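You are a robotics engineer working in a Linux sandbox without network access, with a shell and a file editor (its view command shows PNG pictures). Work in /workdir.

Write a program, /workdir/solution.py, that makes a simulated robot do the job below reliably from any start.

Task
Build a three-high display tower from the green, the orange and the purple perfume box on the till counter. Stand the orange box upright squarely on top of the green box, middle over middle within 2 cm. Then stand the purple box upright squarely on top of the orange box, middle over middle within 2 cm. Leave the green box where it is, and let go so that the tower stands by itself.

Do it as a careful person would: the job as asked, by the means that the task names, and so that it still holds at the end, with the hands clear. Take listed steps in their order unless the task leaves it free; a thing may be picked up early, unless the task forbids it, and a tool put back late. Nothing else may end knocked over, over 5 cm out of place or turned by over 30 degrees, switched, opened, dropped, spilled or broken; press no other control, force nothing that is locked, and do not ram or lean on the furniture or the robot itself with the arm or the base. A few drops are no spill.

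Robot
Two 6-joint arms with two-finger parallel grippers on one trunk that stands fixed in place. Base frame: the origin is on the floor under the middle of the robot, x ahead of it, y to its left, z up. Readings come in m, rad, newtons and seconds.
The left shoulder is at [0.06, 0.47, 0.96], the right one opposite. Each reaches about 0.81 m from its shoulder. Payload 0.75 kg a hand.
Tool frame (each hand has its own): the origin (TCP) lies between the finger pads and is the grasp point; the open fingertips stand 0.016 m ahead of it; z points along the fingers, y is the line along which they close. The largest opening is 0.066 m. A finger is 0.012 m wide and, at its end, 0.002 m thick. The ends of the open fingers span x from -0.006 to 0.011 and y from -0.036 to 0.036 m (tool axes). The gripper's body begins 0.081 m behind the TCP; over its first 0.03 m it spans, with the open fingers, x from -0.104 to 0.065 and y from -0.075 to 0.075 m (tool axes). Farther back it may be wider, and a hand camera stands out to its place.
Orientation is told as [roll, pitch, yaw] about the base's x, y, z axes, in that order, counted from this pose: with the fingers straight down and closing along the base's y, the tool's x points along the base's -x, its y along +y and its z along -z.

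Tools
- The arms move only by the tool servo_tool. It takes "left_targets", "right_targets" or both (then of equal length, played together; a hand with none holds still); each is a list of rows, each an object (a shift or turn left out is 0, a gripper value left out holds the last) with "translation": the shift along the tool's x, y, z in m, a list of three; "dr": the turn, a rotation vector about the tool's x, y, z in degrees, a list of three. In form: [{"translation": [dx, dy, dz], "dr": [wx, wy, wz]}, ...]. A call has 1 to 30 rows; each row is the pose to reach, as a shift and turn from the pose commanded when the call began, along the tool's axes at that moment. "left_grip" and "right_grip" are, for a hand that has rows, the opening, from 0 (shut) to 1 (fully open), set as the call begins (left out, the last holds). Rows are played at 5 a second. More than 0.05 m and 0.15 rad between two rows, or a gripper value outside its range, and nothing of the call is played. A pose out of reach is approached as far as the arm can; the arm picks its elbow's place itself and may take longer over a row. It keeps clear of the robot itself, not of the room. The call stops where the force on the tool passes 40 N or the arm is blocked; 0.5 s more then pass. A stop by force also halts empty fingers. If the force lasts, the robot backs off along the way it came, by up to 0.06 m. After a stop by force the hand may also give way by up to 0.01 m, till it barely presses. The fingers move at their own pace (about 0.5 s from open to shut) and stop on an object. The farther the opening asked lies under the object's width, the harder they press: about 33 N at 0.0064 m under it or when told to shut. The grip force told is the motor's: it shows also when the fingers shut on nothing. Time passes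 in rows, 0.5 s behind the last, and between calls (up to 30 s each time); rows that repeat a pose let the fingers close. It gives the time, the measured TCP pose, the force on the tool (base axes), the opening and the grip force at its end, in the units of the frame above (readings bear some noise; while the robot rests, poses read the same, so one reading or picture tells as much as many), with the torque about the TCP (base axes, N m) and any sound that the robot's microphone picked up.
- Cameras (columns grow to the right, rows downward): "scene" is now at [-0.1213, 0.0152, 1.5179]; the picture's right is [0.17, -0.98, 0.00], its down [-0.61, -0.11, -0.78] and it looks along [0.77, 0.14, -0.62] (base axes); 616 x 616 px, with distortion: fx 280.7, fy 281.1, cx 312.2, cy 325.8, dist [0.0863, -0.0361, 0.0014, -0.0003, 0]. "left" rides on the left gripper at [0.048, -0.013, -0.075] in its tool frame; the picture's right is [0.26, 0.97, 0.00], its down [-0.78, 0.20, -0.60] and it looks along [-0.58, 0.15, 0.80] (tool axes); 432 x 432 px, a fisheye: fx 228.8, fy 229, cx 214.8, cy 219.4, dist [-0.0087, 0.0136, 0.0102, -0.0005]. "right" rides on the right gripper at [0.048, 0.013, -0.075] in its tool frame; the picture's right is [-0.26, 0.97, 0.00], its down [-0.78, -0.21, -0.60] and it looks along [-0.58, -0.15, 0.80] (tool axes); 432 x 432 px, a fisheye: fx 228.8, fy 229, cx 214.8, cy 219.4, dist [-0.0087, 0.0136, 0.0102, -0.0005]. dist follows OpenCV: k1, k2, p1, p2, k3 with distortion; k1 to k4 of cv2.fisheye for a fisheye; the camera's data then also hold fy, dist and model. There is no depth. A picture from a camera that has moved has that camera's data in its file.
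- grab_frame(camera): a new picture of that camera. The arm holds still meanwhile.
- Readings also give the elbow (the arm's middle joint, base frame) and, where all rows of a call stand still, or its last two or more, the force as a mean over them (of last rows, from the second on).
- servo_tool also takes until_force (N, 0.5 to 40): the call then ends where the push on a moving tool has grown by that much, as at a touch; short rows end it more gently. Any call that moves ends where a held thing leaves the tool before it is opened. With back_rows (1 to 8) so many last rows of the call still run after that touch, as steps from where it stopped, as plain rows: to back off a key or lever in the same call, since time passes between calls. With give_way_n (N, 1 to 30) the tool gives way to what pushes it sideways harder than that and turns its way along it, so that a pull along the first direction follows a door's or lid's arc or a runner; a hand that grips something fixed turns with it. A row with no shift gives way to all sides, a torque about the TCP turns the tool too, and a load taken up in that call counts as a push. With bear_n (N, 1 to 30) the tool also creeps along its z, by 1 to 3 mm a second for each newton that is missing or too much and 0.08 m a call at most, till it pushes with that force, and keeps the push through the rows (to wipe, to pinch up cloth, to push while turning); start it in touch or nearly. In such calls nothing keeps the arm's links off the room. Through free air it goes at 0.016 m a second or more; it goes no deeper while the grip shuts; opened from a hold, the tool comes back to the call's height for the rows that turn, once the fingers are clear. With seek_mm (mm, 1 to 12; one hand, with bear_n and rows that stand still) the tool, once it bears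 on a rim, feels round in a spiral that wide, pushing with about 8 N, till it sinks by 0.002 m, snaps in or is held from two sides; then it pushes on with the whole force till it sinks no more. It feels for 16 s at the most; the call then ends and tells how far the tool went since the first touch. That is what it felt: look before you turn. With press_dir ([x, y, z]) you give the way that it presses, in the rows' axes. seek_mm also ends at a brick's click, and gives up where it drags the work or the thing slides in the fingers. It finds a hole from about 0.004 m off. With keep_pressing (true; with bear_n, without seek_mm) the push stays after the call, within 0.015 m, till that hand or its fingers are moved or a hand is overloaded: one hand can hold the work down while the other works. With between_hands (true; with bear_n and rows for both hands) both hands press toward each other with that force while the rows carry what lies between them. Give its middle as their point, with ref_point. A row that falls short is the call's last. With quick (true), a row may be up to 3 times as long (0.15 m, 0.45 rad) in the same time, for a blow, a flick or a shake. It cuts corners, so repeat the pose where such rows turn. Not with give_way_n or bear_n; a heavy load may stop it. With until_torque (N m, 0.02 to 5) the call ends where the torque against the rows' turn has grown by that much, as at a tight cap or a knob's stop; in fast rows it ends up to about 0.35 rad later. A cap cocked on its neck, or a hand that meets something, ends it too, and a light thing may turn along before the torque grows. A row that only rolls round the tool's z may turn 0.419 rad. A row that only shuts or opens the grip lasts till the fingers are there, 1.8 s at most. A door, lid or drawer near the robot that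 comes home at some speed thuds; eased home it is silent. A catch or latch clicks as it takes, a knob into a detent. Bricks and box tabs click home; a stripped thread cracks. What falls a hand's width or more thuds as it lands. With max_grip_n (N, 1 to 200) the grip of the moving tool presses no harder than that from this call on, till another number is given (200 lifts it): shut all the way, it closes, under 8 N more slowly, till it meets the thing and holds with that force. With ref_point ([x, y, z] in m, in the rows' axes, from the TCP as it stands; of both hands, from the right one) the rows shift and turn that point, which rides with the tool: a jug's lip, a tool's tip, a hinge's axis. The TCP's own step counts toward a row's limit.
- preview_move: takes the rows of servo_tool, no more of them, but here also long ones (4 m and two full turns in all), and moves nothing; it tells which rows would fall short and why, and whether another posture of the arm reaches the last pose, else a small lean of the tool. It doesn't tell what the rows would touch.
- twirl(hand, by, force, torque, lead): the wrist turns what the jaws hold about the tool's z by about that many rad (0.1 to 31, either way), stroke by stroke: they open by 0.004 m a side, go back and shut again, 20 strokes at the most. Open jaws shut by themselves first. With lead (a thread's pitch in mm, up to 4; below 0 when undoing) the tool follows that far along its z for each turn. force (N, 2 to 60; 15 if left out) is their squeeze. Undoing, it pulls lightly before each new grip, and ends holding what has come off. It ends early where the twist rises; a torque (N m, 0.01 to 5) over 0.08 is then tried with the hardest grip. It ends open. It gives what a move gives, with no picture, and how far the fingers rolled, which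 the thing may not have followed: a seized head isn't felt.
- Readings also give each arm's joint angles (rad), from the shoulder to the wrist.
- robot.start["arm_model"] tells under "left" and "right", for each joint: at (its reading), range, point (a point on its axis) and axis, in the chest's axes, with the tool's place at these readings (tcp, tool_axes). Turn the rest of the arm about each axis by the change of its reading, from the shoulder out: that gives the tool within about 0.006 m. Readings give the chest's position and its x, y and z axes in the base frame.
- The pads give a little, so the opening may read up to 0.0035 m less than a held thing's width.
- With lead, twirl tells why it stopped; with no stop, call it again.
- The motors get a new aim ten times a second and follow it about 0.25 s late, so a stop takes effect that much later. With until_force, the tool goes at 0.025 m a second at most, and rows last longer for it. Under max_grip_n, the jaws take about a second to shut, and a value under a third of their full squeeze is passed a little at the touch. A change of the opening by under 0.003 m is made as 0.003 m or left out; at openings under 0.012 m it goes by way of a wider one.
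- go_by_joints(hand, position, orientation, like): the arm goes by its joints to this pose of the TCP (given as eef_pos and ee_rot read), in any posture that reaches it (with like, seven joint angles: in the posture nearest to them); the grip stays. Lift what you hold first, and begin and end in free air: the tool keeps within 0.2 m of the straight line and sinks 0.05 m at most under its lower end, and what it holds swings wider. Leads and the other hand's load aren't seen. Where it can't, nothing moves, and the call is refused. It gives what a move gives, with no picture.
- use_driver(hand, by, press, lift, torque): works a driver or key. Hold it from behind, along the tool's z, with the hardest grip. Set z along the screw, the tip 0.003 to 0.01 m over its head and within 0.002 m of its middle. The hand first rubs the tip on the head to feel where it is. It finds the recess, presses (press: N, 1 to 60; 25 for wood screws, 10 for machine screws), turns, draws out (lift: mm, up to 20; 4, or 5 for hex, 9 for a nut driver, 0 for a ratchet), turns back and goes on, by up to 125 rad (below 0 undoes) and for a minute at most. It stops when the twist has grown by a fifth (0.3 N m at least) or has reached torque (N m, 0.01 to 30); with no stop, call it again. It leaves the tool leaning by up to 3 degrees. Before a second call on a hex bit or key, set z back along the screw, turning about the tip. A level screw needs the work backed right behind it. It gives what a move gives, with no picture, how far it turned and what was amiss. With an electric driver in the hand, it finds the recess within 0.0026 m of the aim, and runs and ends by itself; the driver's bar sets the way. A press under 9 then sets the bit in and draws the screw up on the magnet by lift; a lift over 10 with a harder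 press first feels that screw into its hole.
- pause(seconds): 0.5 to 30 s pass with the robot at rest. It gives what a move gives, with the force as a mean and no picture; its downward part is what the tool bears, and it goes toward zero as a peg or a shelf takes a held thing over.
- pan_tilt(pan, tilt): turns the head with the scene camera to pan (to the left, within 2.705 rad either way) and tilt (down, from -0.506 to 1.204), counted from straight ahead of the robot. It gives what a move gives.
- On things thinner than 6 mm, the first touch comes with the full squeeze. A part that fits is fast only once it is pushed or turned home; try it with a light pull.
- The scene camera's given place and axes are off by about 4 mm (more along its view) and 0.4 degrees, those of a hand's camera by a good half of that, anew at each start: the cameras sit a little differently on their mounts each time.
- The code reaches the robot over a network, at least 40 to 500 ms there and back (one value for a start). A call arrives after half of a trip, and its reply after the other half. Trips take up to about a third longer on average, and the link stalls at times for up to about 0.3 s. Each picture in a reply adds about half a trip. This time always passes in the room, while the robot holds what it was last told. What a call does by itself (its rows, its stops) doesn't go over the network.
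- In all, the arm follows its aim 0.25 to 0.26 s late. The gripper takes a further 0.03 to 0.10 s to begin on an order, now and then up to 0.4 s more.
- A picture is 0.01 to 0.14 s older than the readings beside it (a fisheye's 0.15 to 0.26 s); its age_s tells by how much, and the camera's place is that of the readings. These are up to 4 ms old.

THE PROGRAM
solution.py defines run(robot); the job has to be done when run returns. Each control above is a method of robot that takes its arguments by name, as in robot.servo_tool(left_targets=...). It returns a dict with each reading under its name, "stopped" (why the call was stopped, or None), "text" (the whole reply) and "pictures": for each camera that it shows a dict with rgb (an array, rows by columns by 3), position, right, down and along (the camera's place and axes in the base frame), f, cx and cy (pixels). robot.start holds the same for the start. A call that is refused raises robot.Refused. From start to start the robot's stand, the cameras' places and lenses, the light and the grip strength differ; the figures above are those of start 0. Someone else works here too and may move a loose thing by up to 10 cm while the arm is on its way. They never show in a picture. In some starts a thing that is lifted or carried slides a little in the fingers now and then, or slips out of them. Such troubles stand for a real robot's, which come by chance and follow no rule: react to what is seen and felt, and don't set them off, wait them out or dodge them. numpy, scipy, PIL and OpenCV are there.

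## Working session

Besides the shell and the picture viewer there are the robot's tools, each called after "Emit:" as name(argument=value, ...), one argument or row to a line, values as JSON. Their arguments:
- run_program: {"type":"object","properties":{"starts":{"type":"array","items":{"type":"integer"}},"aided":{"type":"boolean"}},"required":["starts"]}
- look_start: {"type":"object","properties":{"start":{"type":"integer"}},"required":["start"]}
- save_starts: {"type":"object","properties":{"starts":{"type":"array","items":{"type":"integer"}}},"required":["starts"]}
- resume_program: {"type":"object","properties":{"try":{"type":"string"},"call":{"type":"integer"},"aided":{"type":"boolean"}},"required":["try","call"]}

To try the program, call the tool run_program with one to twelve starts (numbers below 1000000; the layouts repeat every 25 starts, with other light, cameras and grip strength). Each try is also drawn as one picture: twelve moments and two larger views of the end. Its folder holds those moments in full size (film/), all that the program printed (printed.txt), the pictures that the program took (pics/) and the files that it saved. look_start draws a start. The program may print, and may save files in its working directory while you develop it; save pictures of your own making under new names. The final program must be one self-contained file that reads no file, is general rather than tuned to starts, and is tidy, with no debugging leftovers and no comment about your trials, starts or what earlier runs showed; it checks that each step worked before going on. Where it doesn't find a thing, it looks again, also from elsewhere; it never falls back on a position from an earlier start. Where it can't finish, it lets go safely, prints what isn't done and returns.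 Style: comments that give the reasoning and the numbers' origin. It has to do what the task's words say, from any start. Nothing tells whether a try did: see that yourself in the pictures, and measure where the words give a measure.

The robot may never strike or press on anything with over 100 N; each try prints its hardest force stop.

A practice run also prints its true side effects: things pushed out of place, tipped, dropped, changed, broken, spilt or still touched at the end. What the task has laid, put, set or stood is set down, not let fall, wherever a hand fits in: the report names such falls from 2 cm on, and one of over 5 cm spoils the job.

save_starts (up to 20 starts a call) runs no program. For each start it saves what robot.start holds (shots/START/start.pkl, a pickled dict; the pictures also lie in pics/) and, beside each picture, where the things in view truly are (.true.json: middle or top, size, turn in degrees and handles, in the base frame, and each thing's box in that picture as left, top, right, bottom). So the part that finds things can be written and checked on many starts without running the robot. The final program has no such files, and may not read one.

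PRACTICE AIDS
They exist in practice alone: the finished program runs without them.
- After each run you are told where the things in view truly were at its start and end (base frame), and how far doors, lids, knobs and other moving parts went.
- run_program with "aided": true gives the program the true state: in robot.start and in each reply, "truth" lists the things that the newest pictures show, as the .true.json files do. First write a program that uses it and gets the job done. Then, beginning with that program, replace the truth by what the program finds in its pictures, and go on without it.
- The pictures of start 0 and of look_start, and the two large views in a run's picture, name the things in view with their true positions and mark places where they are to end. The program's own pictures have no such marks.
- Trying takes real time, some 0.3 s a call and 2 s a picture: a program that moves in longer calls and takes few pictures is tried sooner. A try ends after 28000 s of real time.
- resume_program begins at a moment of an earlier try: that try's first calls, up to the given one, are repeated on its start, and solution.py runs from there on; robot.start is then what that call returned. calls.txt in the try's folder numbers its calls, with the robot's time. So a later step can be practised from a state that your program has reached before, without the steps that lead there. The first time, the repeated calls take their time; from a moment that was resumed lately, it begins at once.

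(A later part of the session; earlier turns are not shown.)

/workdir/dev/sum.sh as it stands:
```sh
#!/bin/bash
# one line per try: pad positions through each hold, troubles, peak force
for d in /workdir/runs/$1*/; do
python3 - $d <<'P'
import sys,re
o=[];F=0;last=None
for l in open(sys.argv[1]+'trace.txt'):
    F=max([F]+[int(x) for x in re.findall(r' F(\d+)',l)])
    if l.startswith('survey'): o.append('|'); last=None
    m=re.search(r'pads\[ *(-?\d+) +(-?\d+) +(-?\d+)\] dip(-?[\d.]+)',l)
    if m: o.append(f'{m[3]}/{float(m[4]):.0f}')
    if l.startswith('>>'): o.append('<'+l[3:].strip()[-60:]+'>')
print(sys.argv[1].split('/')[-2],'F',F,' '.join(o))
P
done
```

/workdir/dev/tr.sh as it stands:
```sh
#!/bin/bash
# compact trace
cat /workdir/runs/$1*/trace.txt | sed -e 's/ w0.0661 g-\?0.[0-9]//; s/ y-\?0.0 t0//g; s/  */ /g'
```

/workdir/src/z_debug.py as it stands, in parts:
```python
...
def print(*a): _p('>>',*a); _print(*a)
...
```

Emit:
run_program(
  starts=[11,12,13,14,15,25,28,31],
  aided=true,
)

```text
start 11: the program ran to its end; ended at 104 s after 63 calls; force stops 0; side effects: none; picture: runs/009_start11/film.png
truly, at the start (base frame, m): perfume box middle [0.4, -0.18, 0.947], turned 0.0 degrees; perfume box middle [0.44, -0.04, 0.962], turned 0.0 degrees; perfume box middle [0.4, 0.1, 0.947], turned 0.0 degrees; till total key middle [0.43, 0.51, 1.004], slid to -0.0 (shut 0.0, open 0.004); till void key middle [0.48, 0.51, 1.004], slid to -0.0 (shut 0.0, open 0.004); till no sale key middle [0.53, 0.51, 1.004], slid to -0.0 (shut 0.0, open 0.004); coin middle [0.43, 0.395, 0.918], turned -90.0 degrees; cash drawer middle [0.506, 0.48, 0.932], slid to 0.0 (shut 0.0, open 0.22); coin middle [0.33, -0.26, 0.901], turned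 -90.0 degrees; till roll middle [0.6, 0.605, 1.027], turned -90.0 degrees; till middle [0.57, 0.48, 1.015], turned -90.0 degrees; bank card middle [0.35, -0.37, 0.904], turned -85.0 degrees; change mat middle [0.35, -0.37, 0.902], turned -90.0 degrees; calculator middle [0.38, 0.8, 0.91], turned -90.0 degrees; tag deactivator power switch middle [0.595, -0.18, 0.934], turned to -0.0 degrees (shut 0.0, open 50.0)
truly, at the end (base frame, m): perfume box middle [0.441, -0.04, 1.072], turned 0.0 degrees; perfume box middle [0.44, -0.04, 0.962], turned 0.0 degrees; perfume box middle [0.441, -0.038, 1.167], turned 0.0 degrees; till total key middle [0.43, 0.51, 1.004], slid to -0.0 (shut 0.0, open 0.004); till void key middle [0.48, 0.51, 1.004], slid to -0.0 (shut 0.0, open 0.004); till no sale key middle [0.53, 0.51, 1.004], slid to -0.0 (shut 0.0, open 0.004); bank card middle [0.35, -0.37, 0.904], turned -85.0 degrees; coin middle [0.43, 0.395, 0.918], turned -90.0 degrees; banknote middle [0.35, -0.56, 0.9], its own corners [[0.316, -0.49, 0.9], [0.316, -0.63, 0.9], [0.384, -0.63, 0.9], [0.384, -0.49, 0.9]], 100% lying open; change mat middle [0.35, -0.37, 0.902], turned -90.0 degrees; cash drawer middle [0.506, 0.48, 0.932], slid to 0.0 (shut 0.0, open 0.22); till roll middle [0.6, 0.605, 1.027], turned -90.0 degrees; coin middle [0.33, -0.26, 0.901], turned -90.0 degrees; till middle [0.57, 0.48, 1.015], turned -90.0 degrees; banknote middle [0.35, -0.73, 0.9], its own corners [[0.316, -0.66, 0.9], [0.316, -0.8, 0.9], [0.384, -0.8, 0.9], [0.384, -0.66, 0.9]], 100% lying open
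truly, parts that move: till total key slides from 0 (shut) to 4 (open) mm: -0 at the start, -0 to -0 on the way, -0 at the end; till void key slides from 0 (shut) to 4 (open) mm: -0 at the start, -0 to -0 on the way, -0 at the end; till no sale key slides from 0 (shut) to 4 (open) mm: -0 at the start, -0 to -0 on the way, -0 at the end; cash drawer slides from 0 (shut) to 220 (open) mm: 0 at the start, 0 to 0 on the way, 0 at the end; tag deactivator power switch turns from 0 (shut) to 50 (open) degrees: -0 at the start, -0 to -0 on the way, -0 at the end; card terminal enter key slides from 0 (shut) to 4 (open) mm: -0 at the start, -0 to -0 on the way, -0 at the end; card terminal zero key slides from 0 (shut) to 4 (open) mm: -0 at the start, -0 to -0 on the way, -0 at the end; card terminal nine key slides from 0 (shut) to 4 (open) mm: -0 at the start, -0 to -0 on the way, -0 at the end
The tower stands.

start 12: the program ran to its end; ended at 97 s after 62 calls; force stops 0; side effects: none; picture: runs/009_start12/film.png
truly, at the start (base frame, m): perfume box middle [0.5, -0.13, 0.947], turned 0.0 degrees; perfume box middle [0.54, 0.01, 0.962], turned 0.0 degrees; perfume box middle [0.5, 0.15, 0.947], turned 0.0 degrees; till total key middle [0.53, 0.56, 1.004], slid to -0.0 (shut 0.0, open 0.004); banknote middle [0.45, -0.51, 0.9], its own corners [[0.416, -0.44, 0.9], [0.416, -0.58, 0.9], [0.484, -0.58, 0.9], [0.484, -0.44, 0.9]], 100% lying open; bank card middle [0.45, -0.32, 0.904], turned -85.0 degrees; till void key middle [0.58, 0.56, 1.004], slid to -0.0 (shut 0.0, open 0.004); change mat middle [0.45, -0.32, 0.902], turned -90.0 degrees; banknote middle [0.45, -0.68, 0.9], its own corners [[0.416, -0.61, 0.9], [0.416, -0.75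, 0.9], [0.484, -0.75, 0.9], [0.484, -0.61, 0.9]], 100% lying open; till no sale key middle [0.63, 0.56, 1.004], slid to -0.0 (shut 0.0, open 0.004); cash drawer middle [0.606, 0.53, 0.932], slid to 0.0 (shut 0.0, open 0.22); coin middle [0.43, -0.21, 0.901], turned -90.0 degrees
truly, at the end (base frame, m): perfume box middle [0.541, 0.01, 1.072], turned 0.0 degrees; perfume box middle [0.54, 0.01, 0.962], turned 0.0 degrees; perfume box middle [0.54, 0.011, 1.167], turned 0.0 degrees; till total key middle [0.53, 0.56, 1.004], slid to -0.0 (shut 0.0, open 0.004); banknote middle [0.45, -0.51, 0.9], its own corners [[0.416, -0.44, 0.9], [0.416, -0.58, 0.9], [0.484, -0.58, 0.9], [0.484, -0.44, 0.9]], 100% lying open; till void key middle [0.58, 0.56, 1.004], slid to -0.0 (shut 0.0, open 0.004); bank card middle [0.45, -0.32, 0.904], turned -85.0 degrees; change mat middle [0.45, -0.32, 0.902], turned -90.0 degrees; till no sale key middle [0.63, 0.56, 1.004], slid to -0.0 (shut 0.0, open 0.004); banknote middle [0.45, -0.68, 0.9], its own corners [[0.416, -0.61, 0.9], [0.416, -0.75, 0.9], [0.484, -0.75, 0.9], [0.484, -0.61, 0.9]], 100% lying open; cash drawer middle [0.606, 0.53, 0.932], slid to 0.0 (shut 0.0, open 0.22); coin middle [0.43, -0.21, 0.901], turned -90.0 degrees
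truly, parts that move: till total key slides from 0 (shut) to 4 (open) mm: -0 at the start, -0 to -0 on the way, -0 at the end; till void key slides from 0 (shut) to 4 (open) mm: -0 at the start, -0 to -0 on the way, -0 at the end; till no sale key slides from 0 (shut) to 4 (open) mm: -0 at the start, -0 to -0 on the way, -0 at the end; cash drawer slides from 0 (shut) to 220 (open) mm: 0 at the start, 0 to 0 on the way, 0 at the end; tag deactivator power switch turns from 0 (shut) to 50 (open) degrees: -0 at the start, -0 to -0 on the way, -0 at the end; card terminal zero key slides from 0 (shut) to 4 (open) mm: -0 at the start, -0 to -0 on the way, -0 at the end; card terminal clear key slides from 0 (shut) to 4 (open) mm: -0 at the start, -0 to -0 on the way, -0 at the end; card terminal eight key slides from 0 (shut) to 4 (open) mm: -0 at the start, -0 to -0 on the way, -0 at the end
The tower stands.

start 13: the program ran to its end; ended at 108 s after 63 calls; force stops 0; side effects: none; picture: runs/009_start13/film.png
truly, at the start (base frame, m): perfume box middle [0.5, -0.08, 0.947], turned 0.0 degrees; perfume box middle [0.54, 0.06, 0.962], turned 0.0 degrees; perfume box middle [0.5, 0.2, 0.947], turned 0.0 degrees; banknote middle [0.45, -0.46, 0.9], its own corners [[0.416, -0.39, 0.9], [0.416, -0.53, 0.9], [0.484, -0.53, 0.9], [0.484, -0.39, 0.9]], 100% lying open; till total key middle [0.53, 0.61, 1.004], slid to -0.0 (shut 0.0, open 0.004); banknote middle [0.45, -0.63, 0.9], its own corners [[0.416, -0.56, 0.9], [0.416, -0.7, 0.9], [0.484, -0.7, 0.9], [0.484, -0.56, 0.9]], 100% lying open; till void key middle [0.58, 0.61, 1.004], slid to -0.0 (shut 0.0, open 0.004); bank card middle [0.45, -0.27, 0.904], turned -85.0 degrees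; change mat middle [0.45, -0.27, 0.902], turned -90.0 degrees; till no sale key middle [0.63, 0.61, 1.004], slid to -0.0 (shut 0.0, open 0.004); cash drawer middle [0.606, 0.58, 0.932], slid to 0.0 (shut 0.0, open 0.22); coin middle [0.43, -0.16, 0.901], turned -90.0 degrees
truly, at the end (base frame, m): perfume box middle [0.54, 0.062, 1.072], turned 0.0 degrees; perfume box middle [0.54, 0.06, 0.962], turned 0.0 degrees; perfume box middle [0.541, 0.064, 1.167], turned 1.0 degrees; till total key middle [0.53, 0.61, 1.004], slid to -0.0 (shut 0.0, open 0.004); banknote middle [0.45, -0.46, 0.9], its own corners [[0.416, -0.39, 0.9], [0.416, -0.53, 0.9], [0.484, -0.53, 0.9], [0.484, -0.39, 0.9]], 100% lying open; till void key middle [0.58, 0.61, 1.004], slid to -0.0 (shut 0.0, open 0.004); banknote middle [0.45, -0.63, 0.9], its own corners [[0.416, -0.56, 0.9], [0.416, -0.7, 0.9], [0.484, -0.7, 0.9], [0.484, -0.56, 0.9]], 100% lying open; bank card middle [0.45, -0.27, 0.904], turned -85.0 degrees; change mat middle [0.45, -0.27, 0.902], turned -90.0 degrees; till no sale key middle [0.63, 0.61, 1.004], slid to -0.0 (shut 0.0, open 0.004); cash drawer middle [0.606, 0.58, 0.932], slid to 0.0 (shut 0.0, open 0.22)
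truly, parts that move: till total key slides from 0 (shut) to 4 (open) mm: -0 at the start, -0 to -0 on the way, -0 at the end; till void key slides from 0 (shut) to 4 (open) mm: -0 at the start, -0 to -0 on the way, -0 at the end; till no sale key slides from 0 (shut) to 4 (open) mm: -0 at the start, -0 to -0 on the way, -0 at the end; cash drawer slides from 0 (shut) to 220 (open) mm: 0 at the start, 0 to 0 on the way, 0 at the end; tag deactivator power switch turns from 0 (shut) to 50 (open) degrees: -0 at the start, -0 to -0 on the way, -0 at the end; card terminal enter key slides from 0 (shut) to 4 (open) mm: -0 at the start, -0 to -0 on the way, -0 at the end; card terminal zero key slides from 0 (shut) to 4 (open) mm: -0 at the start, -0 to -0 on the way, -0 at the end; card terminal nine key slides from 0 (shut) to 4 (open) mm: -0 at the start, -0 to -0 on the way, -0 at the end
The tower stands.

start 14: the program ran to its end; ended at 116 s after 63 calls; force stops 0; side effects: none; picture: runs/009_start14/film.png
truly, at the start (base frame, m): perfume box middle [0.4, -0.18, 0.947], turned 0.0 degrees; perfume box middle [0.44, -0.04, 0.962], turned 0.0 degrees; perfume box middle [0.4, 0.1, 0.947], turned 0.0 degrees; till total key middle [0.43, 0.51, 1.004], slid to -0.0 (shut 0.0, open 0.004); till void key middle [0.48, 0.51, 1.004], slid to -0.0 (shut 0.0, open 0.004); till no sale key middle [0.53, 0.51, 1.004], slid to -0.0 (shut 0.0, open 0.004); cash drawer middle [0.506, 0.48, 0.932], slid to 0.0 (shut 0.0, open 0.22); coin middle [0.33, -0.26, 0.901], turned -90.0 degrees; bank card middle [0.35, -0.37, 0.904], turned -85.0 degrees; change mat middle [0.35, -0.37, 0.902], turned -90.0 degrees; till roll middle [0.6, 0.605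, 1.027], turned -90.0 degrees; till middle [0.57, 0.48, 1.015], turned -90.0 degrees; tag deactivator power switch middle [0.595, -0.18, 0.934], turned to -0.0 degrees (shut 0.0, open 50.0); calculator middle [0.38, 0.8, 0.91], turned -90.0 degrees
truly, at the end (base frame, m): perfume box middle [0.44, -0.04, 1.072], turned -1.0 degrees; perfume box middle [0.44, -0.04, 0.962], turned 0.0 degrees; perfume box middle [0.439, -0.041, 1.167], turned -1.0 degrees; till total key middle [0.43, 0.51, 1.004], slid to -0.0 (shut 0.0, open 0.004); till void key middle [0.48, 0.51, 1.004], slid to -0.0 (shut 0.0, open 0.004); till no sale key middle [0.53, 0.51, 1.004], slid to -0.0 (shut 0.0, open 0.004); bank card middle [0.35, -0.37, 0.904], turned -85.0 degrees; banknote middle [0.35, -0.56, 0.9], its own corners [[0.316, -0.49, 0.9], [0.316, -0.63, 0.9], [0.384, -0.63, 0.9], [0.384, -0.49, 0.9]], 100% lying open; change mat middle [0.35, -0.37, 0.902], turned -90.0 degrees; cash drawer middle [0.506, 0.48, 0.932], slid to 0.0 (shut 0.0, open 0.22); till roll middle [0.6, 0.605, 1.027], turned -90.0 degrees; coin middle [0.33, -0.26, 0.901], turned -90.0 degrees; till middle [0.57, 0.48, 1.015], turned -90.0 degrees; banknote middle [0.35, -0.73, 0.9], its own corners [[0.316, -0.66, 0.9], [0.316, -0.8, 0.9], [0.384, -0.8, 0.9], [0.384, -0.66, 0.9]], 100% lying open
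truly, parts that move: till total key slides from 0 (shut) to 4 (open) mm: -0 at the start, -0 to -0 on the way, -0 at the end; till void key slides from 0 (shut) to 4 (open) mm: -0 at the start, -0 to -0 on the way, -0 at the end; till no sale key slides from 0 (shut) to 4 (open) mm: -0 at the start, -0 to -0 on the way, -0 at the end; cash drawer slides from 0 (shut) to 220 (open) mm: 0 at the start, 0 to 0 on the way, 0 at the end; tag deactivator power switch turns from 0 (shut) to 50 (open) degrees: -0 at the start, -0 to -0 on the way, -0 at the end; card terminal enter key slides from 0 (shut) to 4 (open) mm: -0 at the start, -0 to -0 on the way, -0 at the end; card terminal zero key slides from 0 (shut) to 4 (open) mm: -0 at the start, -0 to -0 on the way, -0 at the end; card terminal nine key slides from 0 (shut) to 4 (open) mm: -0 at the start, -0 to -0 on the way, -0 at the end
The tower stands.

start 15: the program ran to its end; ended at 98 s after 63 calls; force stops 0; side effects: none; picture: runs/009_start15/film.png
truly, at the start (base frame, m): perfume box middle [0.5, -0.08, 0.947], turned 0.0 degrees; perfume box middle [0.54, 0.06, 0.962], turned 0.0 degrees; perfume box middle [0.5, 0.2, 0.947], turned 0.0 degrees; banknote middle [0.45, -0.46, 0.9], its own corners [[0.416, -0.39, 0.9], [0.416, -0.53, 0.9], [0.484, -0.53, 0.9], [0.484, -0.39, 0.9]], 100% lying open; banknote middle [0.45, -0.63, 0.9], its own corners [[0.416, -0.56, 0.9], [0.416, -0.7, 0.9], [0.484, -0.7, 0.9], [0.484, -0.56, 0.9]], 100% lying open; bank card middle [0.45, -0.27, 0.904], turned -85.0 degrees; change mat middle [0.45, -0.27, 0.902], turned -90.0 degrees; coin middle [0.43, -0.16, 0.901], turned -90.0 degrees
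truly, at the end (base frame, m): perfume box middle [0.539, 0.061, 1.072], turned 0.0 degrees; perfume box middle [0.54, 0.06, 0.962], turned 0.0 degrees; perfume box middle [0.54, 0.061, 1.167], turned 0.0 degrees; till total key middle [0.53, 0.61, 1.004], slid to -0.0 (shut 0.0, open 0.004); banknote middle [0.45, -0.46, 0.9], its own corners [[0.416, -0.39, 0.9], [0.416, -0.53, 0.9], [0.484, -0.53, 0.9], [0.484, -0.39, 0.9]], 100% lying open; till void key middle [0.58, 0.61, 1.004], slid to -0.0 (shut 0.0, open 0.004); banknote middle [0.45, -0.63, 0.9], its own corners [[0.416, -0.56, 0.9], [0.416, -0.7, 0.9], [0.484, -0.7, 0.9], [0.484, -0.56, 0.9]], 100% lying open; bank card middle [0.45, -0.27, 0.904], turned -85.0 degrees; change mat middle [0.45, -0.27, 0.902], turned -90.0 degrees; till no sale key middle [0.63, 0.61, 1.004], slid to -0.0 (shut 0.0, open 0.004); cash drawer middle [0.606, 0.58, 0.932], slid to 0.0 (shut 0.0, open 0.22)
truly, parts that move: till total key slides from 0 (shut) to 4 (open) mm: -0 at the start, -0 to -0 on the way, -0 at the end; till void key slides from 0 (shut) to 4 (open) mm: -0 at the start, -0 to -0 on the way, -0 at the end; cash drawer slides from 0 (shut) to 220 (open) mm: 0 at the start, 0 to 0 on the way, 0 at the end; till no sale key slides from 0 (shut) to 4 (open) mm: -0 at the start, -0 to -0 on the way, -0 at the end; tag deactivator power switch turns from 0 (shut) to 50 (open) degrees: -0 at the start, -0 to -0 on the way, -0 at the end; card terminal enter key slides from 0 (shut) to 4 (open) mm: -0 at the start, -0 to -0 on the way, -0 at the end; card terminal zero key slides from 0 (shut) to 4 (open) mm: -0 at the start, -0 to -0 on the way, -0 at the end; card terminal clear key slides from 0 (shut)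 to 4 (open) mm: -0 at the start, -0 to -0 on the way, -0 at the end
The tower stands.

start 25: the program ran to its end; ended at 111 s after 64 calls; force stops 0; side effects: none; picture: runs/009_start25/film.png
truly, at the start (base frame, m): perfume box middle [0.5, -0.13, 0.947], turned 0.0 degrees; perfume box middle [0.54, 0.01, 0.962], turned 0.0 degrees; perfume box middle [0.5, 0.15, 0.947], turned 0.0 degrees; till total key middle [0.53, 0.56, 1.004], slid to -0.0 (shut 0.0, open 0.004); banknote middle [0.45, -0.51, 0.9], its own corners [[0.416, -0.44, 0.9], [0.416, -0.58, 0.9], [0.484, -0.58, 0.9], [0.484, -0.44, 0.9]], 100% lying open; bank card middle [0.45, -0.32, 0.904], turned -85.0 degrees; till void key middle [0.58, 0.56, 1.004], slid to -0.0 (shut 0.0, open 0.004); change mat middle [0.45, -0.32, 0.902], turned -90.0 degrees; banknote middle [0.45, -0.68, 0.9], its own corners [[0.416, -0.61, 0.9], [0.416, -0.75, 0.9], [0.484, -0.75, 0.9], [0.484, -0.61, 0.9]], 100% lying open; till no sale key middle [0.63, 0.56, 1.004], slid to -0.0 (shut 0.0, open 0.004); cash drawer middle [0.606, 0.53, 0.932], slid to 0.0 (shut 0.0, open 0.22); coin middle [0.43, -0.21, 0.901], turned -90.0 degrees
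truly, at the end (base frame, m): perfume box middle [0.54, 0.012, 1.072], turned -1.0 degrees; perfume box middle [0.54, 0.01, 0.962], turned 0.0 degrees; perfume box middle [0.541, 0.012, 1.167], turned 0.0 degrees; till total key middle [0.53, 0.56, 1.004], slid to -0.0 (shut 0.0, open 0.004); banknote middle [0.45, -0.51, 0.9], its own corners [[0.416, -0.44, 0.9], [0.416, -0.58, 0.9], [0.484, -0.58, 0.9], [0.484, -0.44, 0.9]], 100% lying open; till void key middle [0.58, 0.56, 1.004], slid to -0.0 (shut 0.0, open 0.004); bank card middle [0.45, -0.32, 0.904], turned -85.0 degrees; change mat middle [0.45, -0.32, 0.902], turned -90.0 degrees; till no sale key middle [0.63, 0.56, 1.004], slid to -0.0 (shut 0.0, open 0.004); banknote middle [0.45, -0.68, 0.9], its own corners [[0.416, -0.61, 0.9], [0.416, -0.75, 0.9], [0.484, -0.75, 0.9], [0.484, -0.61, 0.9]], 100% lying open; cash drawer middle [0.606, 0.53, 0.932], slid to 0.0 (shut 0.0, open 0.22); coin middle [0.43, -0.21, 0.901], turned -90.0 degrees
truly, parts that move: till total key slides from 0 (shut) to 4 (open) mm: -0 at the start, -0 to -0 on the way, -0 at the end; till void key slides from 0 (shut) to 4 (open) mm: -0 at the start, -0 to -0 on the way, -0 at the end; till no sale key slides from 0 (shut) to 4 (open) mm: -0 at the start, -0 to -0 on the way, -0 at the end; cash drawer slides from 0 (shut) to 220 (open) mm: 0 at the start, 0 to 0 on the way, 0 at the end; tag deactivator power switch turns from 0 (shut) to 50 (open) degrees: -0 at the start, -0 to -0 on the way, -0 at the end; card terminal nine key slides from 0 (shut) to 4 (open) mm: -0 at the start, -0 to -0 on the way, -0 at the end; card terminal eight key slides from 0 (shut) to 4 (open) mm: -0 at the start, -0 to -0 on the way, -0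 at the end; card terminal seven key slides from 0 (shut) to 4 (open) mm: -0 at the start, -0 to -0 on the way, -0 at the end
The tower stands.

start 28: the program ran to its end; ended at 151 s after 84 calls; force stops 0; side effects: none; picture: runs/009_start28/film.png
truly, at the start (base frame, m): perfume box middle [0.5, -0.13, 0.947], turned 0.0 degrees; perfume box middle [0.54, 0.01, 0.962], turned 0.0 degrees; perfume box middle [0.5, 0.15, 0.947], turned 0.0 degrees; till total key middle [0.53, 0.56, 1.004], slid to -0.0 (shut 0.0, open 0.004); till void key middle [0.58, 0.56, 1.004], slid to -0.0 (shut 0.0, open 0.004); coin middle [0.43, -0.21, 0.901], turned -90.0 degrees; till no sale key middle [0.63, 0.56, 1.004], slid to -0.0 (shut 0.0, open 0.004); cash drawer middle [0.606, 0.53, 0.932], slid to 0.0 (shut 0.0, open 0.22); bank card middle [0.45, -0.32, 0.904], turned -85.0 degrees; change mat middle [0.45, -0.32, 0.902], turned -90.0 degrees
truly, at the end (base frame, m): perfume box middle [0.544, 0.012, 1.072], turned 0.0 degrees; perfume box middle [0.54, 0.01, 0.962], turned 0.0 degrees; perfume box middle [0.544, 0.014, 1.167], turned 0.0 degrees; till total key middle [0.53, 0.56, 1.004], slid to -0.0 (shut 0.0, open 0.004); banknote middle [0.45, -0.51, 0.9], its own corners [[0.416, -0.44, 0.9], [0.416, -0.58, 0.9], [0.484, -0.58, 0.9], [0.484, -0.44, 0.9]], 100% lying open; till void key middle [0.58, 0.56, 1.004], slid to -0.0 (shut 0.0, open 0.004); bank card middle [0.45, -0.32, 0.904], turned -85.0 degrees; change mat middle [0.45, -0.32, 0.902], turned -90.0 degrees; till no sale key middle [0.63, 0.56, 1.004], slid to -0.0 (shut 0.0, open 0.004); banknote middle [0.45, -0.68, 0.9], its own corners [[0.416, -0.61,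 0.9], [0.416, -0.75, 0.9], [0.484, -0.75, 0.9], [0.484, -0.61, 0.9]], 100% lying open; cash drawer middle [0.606, 0.53, 0.932], slid to 0.0 (shut 0.0, open 0.22); coin middle [0.43, -0.21, 0.901], turned -90.0 degrees
truly, parts that move: till total key slides from 0 (shut) to 4 (open) mm: -0 at the start, -0 to -0 on the way, -0 at the end; till void key slides from 0 (shut) to 4 (open) mm: -0 at the start, -0 to -0 on the way, -0 at the end; till no sale key slides from 0 (shut) to 4 (open) mm: -0 at the start, -0 to -0 on the way, -0 at the end; cash drawer slides from 0 (shut) to 220 (open) mm: 0 at the start, 0 to 0 on the way, 0 at the end; tag deactivator power switch turns from 0 (shut) to 50 (open) degrees: -0 at the start, -0 to -0 on the way, -0 at the end; card terminal enter key slides from 0 (shut) to 4 (open) mm: -0 at the start, -0 to -0 on the way, -0 at the end; card terminal nine key slides from 0 (shut) to 4 (open) mm: -0 at the start, -0 to -0 on the way, -0 at the end; card terminal six key slides from 0 (shut) to 4 (open) mm: -0 at the start, -0 to -0 on the way, -0 at the end
Starting over, as the orange box has slid in the fingers.
The tower stands.

start 31: the program ran to its end; ended at 128 s after 80 calls; force stops 0; side effects: none; picture: runs/009_start31/film.png
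truly, at the start (base frame, m): perfume box middle [0.5, -0.13, 0.947], turned 0.0 degrees; perfume box middle [0.54, 0.01, 0.962], turned 0.0 degrees; perfume box middle [0.5, 0.15, 0.947], turned 0.0 degrees; till total key middle [0.53, 0.56, 1.004], slid to -0.0 (shut 0.0, open 0.004); banknote middle [0.45, -0.51, 0.9], its own corners [[0.416, -0.44, 0.9], [0.416, -0.58, 0.9], [0.484, -0.58, 0.9], [0.484, -0.44, 0.9]], 100% lying open; bank card middle [0.45, -0.32, 0.904], turned -85.0 degrees; till void key middle [0.58, 0.56, 1.004], slid to -0.0 (shut 0.0, open 0.004); change mat middle [0.45, -0.32, 0.902], turned -90.0 degrees; banknote middle [0.45, -0.68, 0.9], its own corners [[0.416, -0.61, 0.9], [0.416, -0.75, 0.9], [0.484, -0.75, 0.9], [0.484, -0.61, 0.9]], 100% lying open; till no sale key middle [0.63, 0.56, 1.004], slid to -0.0 (shut 0.0, open 0.004); cash drawer middle [0.606, 0.53, 0.932], slid to 0.0 (shut 0.0, open 0.22); coin middle [0.43, -0.21, 0.901], turned -90.0 degrees
truly, at the end (base frame, m): perfume box middle [0.542, 0.01, 1.072], turned -1.0 degrees; perfume box middle [0.54, 0.01, 0.962], turned 0.0 degrees; perfume box middle [0.542, 0.009, 1.167], turned 1.0 degrees; till total key middle [0.53, 0.56, 1.004], slid to -0.0 (shut 0.0, open 0.004); banknote middle [0.45, -0.51, 0.9], its own corners [[0.416, -0.44, 0.9], [0.416, -0.58, 0.9], [0.484, -0.58, 0.9], [0.484, -0.44, 0.9]], 100% lying open; till void key middle [0.58, 0.56, 1.004], slid to -0.0 (shut 0.0, open 0.004); bank card middle [0.45, -0.32, 0.904], turned -85.0 degrees; change mat middle [0.45, -0.32, 0.902], turned -90.0 degrees; till no sale key middle [0.63, 0.56, 1.004], slid to -0.0 (shut 0.0, open 0.004); banknote middle [0.45, -0.68, 0.9], its own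 corners [[0.416, -0.61, 0.9], [0.416, -0.75, 0.9], [0.484, -0.75, 0.9], [0.484, -0.61, 0.9]], 100% lying open; cash drawer middle [0.606, 0.53, 0.932], slid to 0.0 (shut 0.0, open 0.22); coin middle [0.43, -0.21, 0.901], turned -90.0 degrees
truly, parts that move: till total key slides from 0 (shut) to 4 (open) mm: -0 at the start, -0 to -0 on the way, -0 at the end; till void key slides from 0 (shut) to 4 (open) mm: -0 at the start, -0 to -0 on the way, -0 at the end; till no sale key slides from 0 (shut) to 4 (open) mm: -0 at the start, -0 to -0 on the way, -0 at the end; cash drawer slides from 0 (shut) to 220 (open) mm: 0 at the start, 0 to 0 on the way, 0 at the end; tag deactivator power switch turns from 0 (shut) to 50 (open) degrees: -0 at the start, -0 to -0 on the way, -0 at the end; card terminal enter key slides from 0 (shut) to 4 (open) mm: -0 at the start, -0 to -0 on the way, -0 at the end; card terminal zero key slides from 0 (shut) to 4 (open) mm: -0 at the start, -0 to -0 on the way, -0 at the end; card terminal clear key slides from 0 (shut) to 4 (open) mm: -0 at the start, -0 to -0 on the way, -0 at the end
Starting over, as the orange box has slid in the fingers.
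The tower stands.
```

```bash
cd /workdir && dev/sum.sh 009; dev/tr.sh 009_start28 | grep -B6 -A8 'Starting over' | sed 's/err \[[^]]*\]//; s/(540,10,962) (500,150,947)//' | cut -c1-130; cp -r src src_v2; grep -h 'H\|pads' runs/009*/trace.txt | python3 -c "
import sys,re
s=[]
for l in sys.stdin:
    m=[(int(a),int(b)) for a,b in re.findall(r'[op](\d+)/(\d+)',l) if int(b)>60]
    s+= [a/b for a,b in m]
print([round(x,2) for x in sorted(s)[:12]])"
```

```text
009_start11 F 34 | 1/24 2/24 2/24 2/24 2/24 2/25 2/24 | 1/25 1/25 1/24 1/25 1/25 1/25 1/24 | <The tower stands.>
009_start12 F 33 | 5/15 5/15 5/15 5/15 5/15 5/15 5/15 | 16/10 16/10 15/10 16/10 16/10 16/10 16/10 | <The tower stands.>
009_start13 F 34 | 6/15 6/15 6/15 6/15 6/15 6/15 6/15 | 0/20 1/20 0/20 1/20 8/22 11/23 10/23 | <The tower stands.>
009_start14 F 35 | 0/25 0/25 0/25 -2/25 0/25 0/25 0/25 | 0/25 1/25 1/25 0/25 1/25 0/25 0/25 | <The tower stands.>
009_start15 F 33 | 8/15 8/15 8/15 9/15 9/16 9/16 9/16 | 2/25 2/25 6/27 6/26 6/27 6/27 7/27 | <The tower stands.>
009_start25 F 30 | 6/15 7/15 6/15 6/15 6/15 6/15 6/15 | 15/11 15/11 15/10 14/11 14/11 15/11 15/10 | <The tower stands.>
009_start28 F 37 | 32/14 <Starting over, as the orange box has slid in the fingers.> 32/14 | 6/15 12/16 12/16 11/16 12/16 13/16 13/16 12/16 | 14/10 14/10 14/10 14/10 14/10 17/13 17/12 | <The tower stands.>
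009_start31 F 32 | 23/15 <Starting over, as the orange box has slid in the fingers.> 23/15 | 7/15 6/15 6/15 6/15 6/15 6/15 6/14 | 13/10 13/10 12/10 13/10 13/10 13/10 13/10 | <The tower stands.>
 move r [ 0.494 -0.127 0.956] r0.421 miss [-0.4 -0.2 -1.0 | -0.5 -0.1 0.1] t17.1 F15 w0.0659 g0.0 
look 4  s1 g64/64 o117/120 p0/0 
 call right 0 t21.0 F13 w0.0416 g18.7 
 move r [ 0.496 -0.125 0.983] r0.427 miss [-0.9 -2.4 -2.4 | -0.0 0.4 -0.5] t23.6 F10 w0.0416 g19.0 
 truth (500,-131,948) 
look 5  s1 g71/71 o67/68 p0/0 pads[-6 0 32] dip14.4
>> Starting over, as the orange box has slid in the fingers.
look 6  s0 g71/71 o67/68 p0/0 pads[-6 0 32] dip14.5
 call right 1 t27.7 F8 w0.0656 g0.0 
 move r [ 0.429 -0.126 0.994] r0.395 miss [1.0 0.7 1.9 | 0.3 -0.4 -0.3] t30.8 F15 w0.0656 g0.0 
 move r [ 0.36 -0.125 1.1 ] r0.408 miss [-0.4 -2.0 0.9 | -0.1 0.1 0.2] t33.4 F8 w0.0656 g0.0 
 move r [ 0.3 -0.47 1.22] r0.520 miss [-1.1 0.2 -0.2 | -0.3 0.1 -0.6] t37.9 F19 w0.0656 g0.0 
 truth (500,-131,947) 
survey 7 g[548.3 13.5 962.5 | 0.0 0.0 1.2] o[509.0 -130.4 947.5 | 0.0 0.0 -0.6] p[505.2 154.1 947.5 | 0.0 0.0 1.4]
plan ('right', 'orange', 15, 0.028, 0, None, 0, -1, False)
[0.78, 0.79, 0.79, 0.84, 0.84, 0.85, 0.85, 0.86, 0.86, 0.86, 0.86, 0.86]
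```

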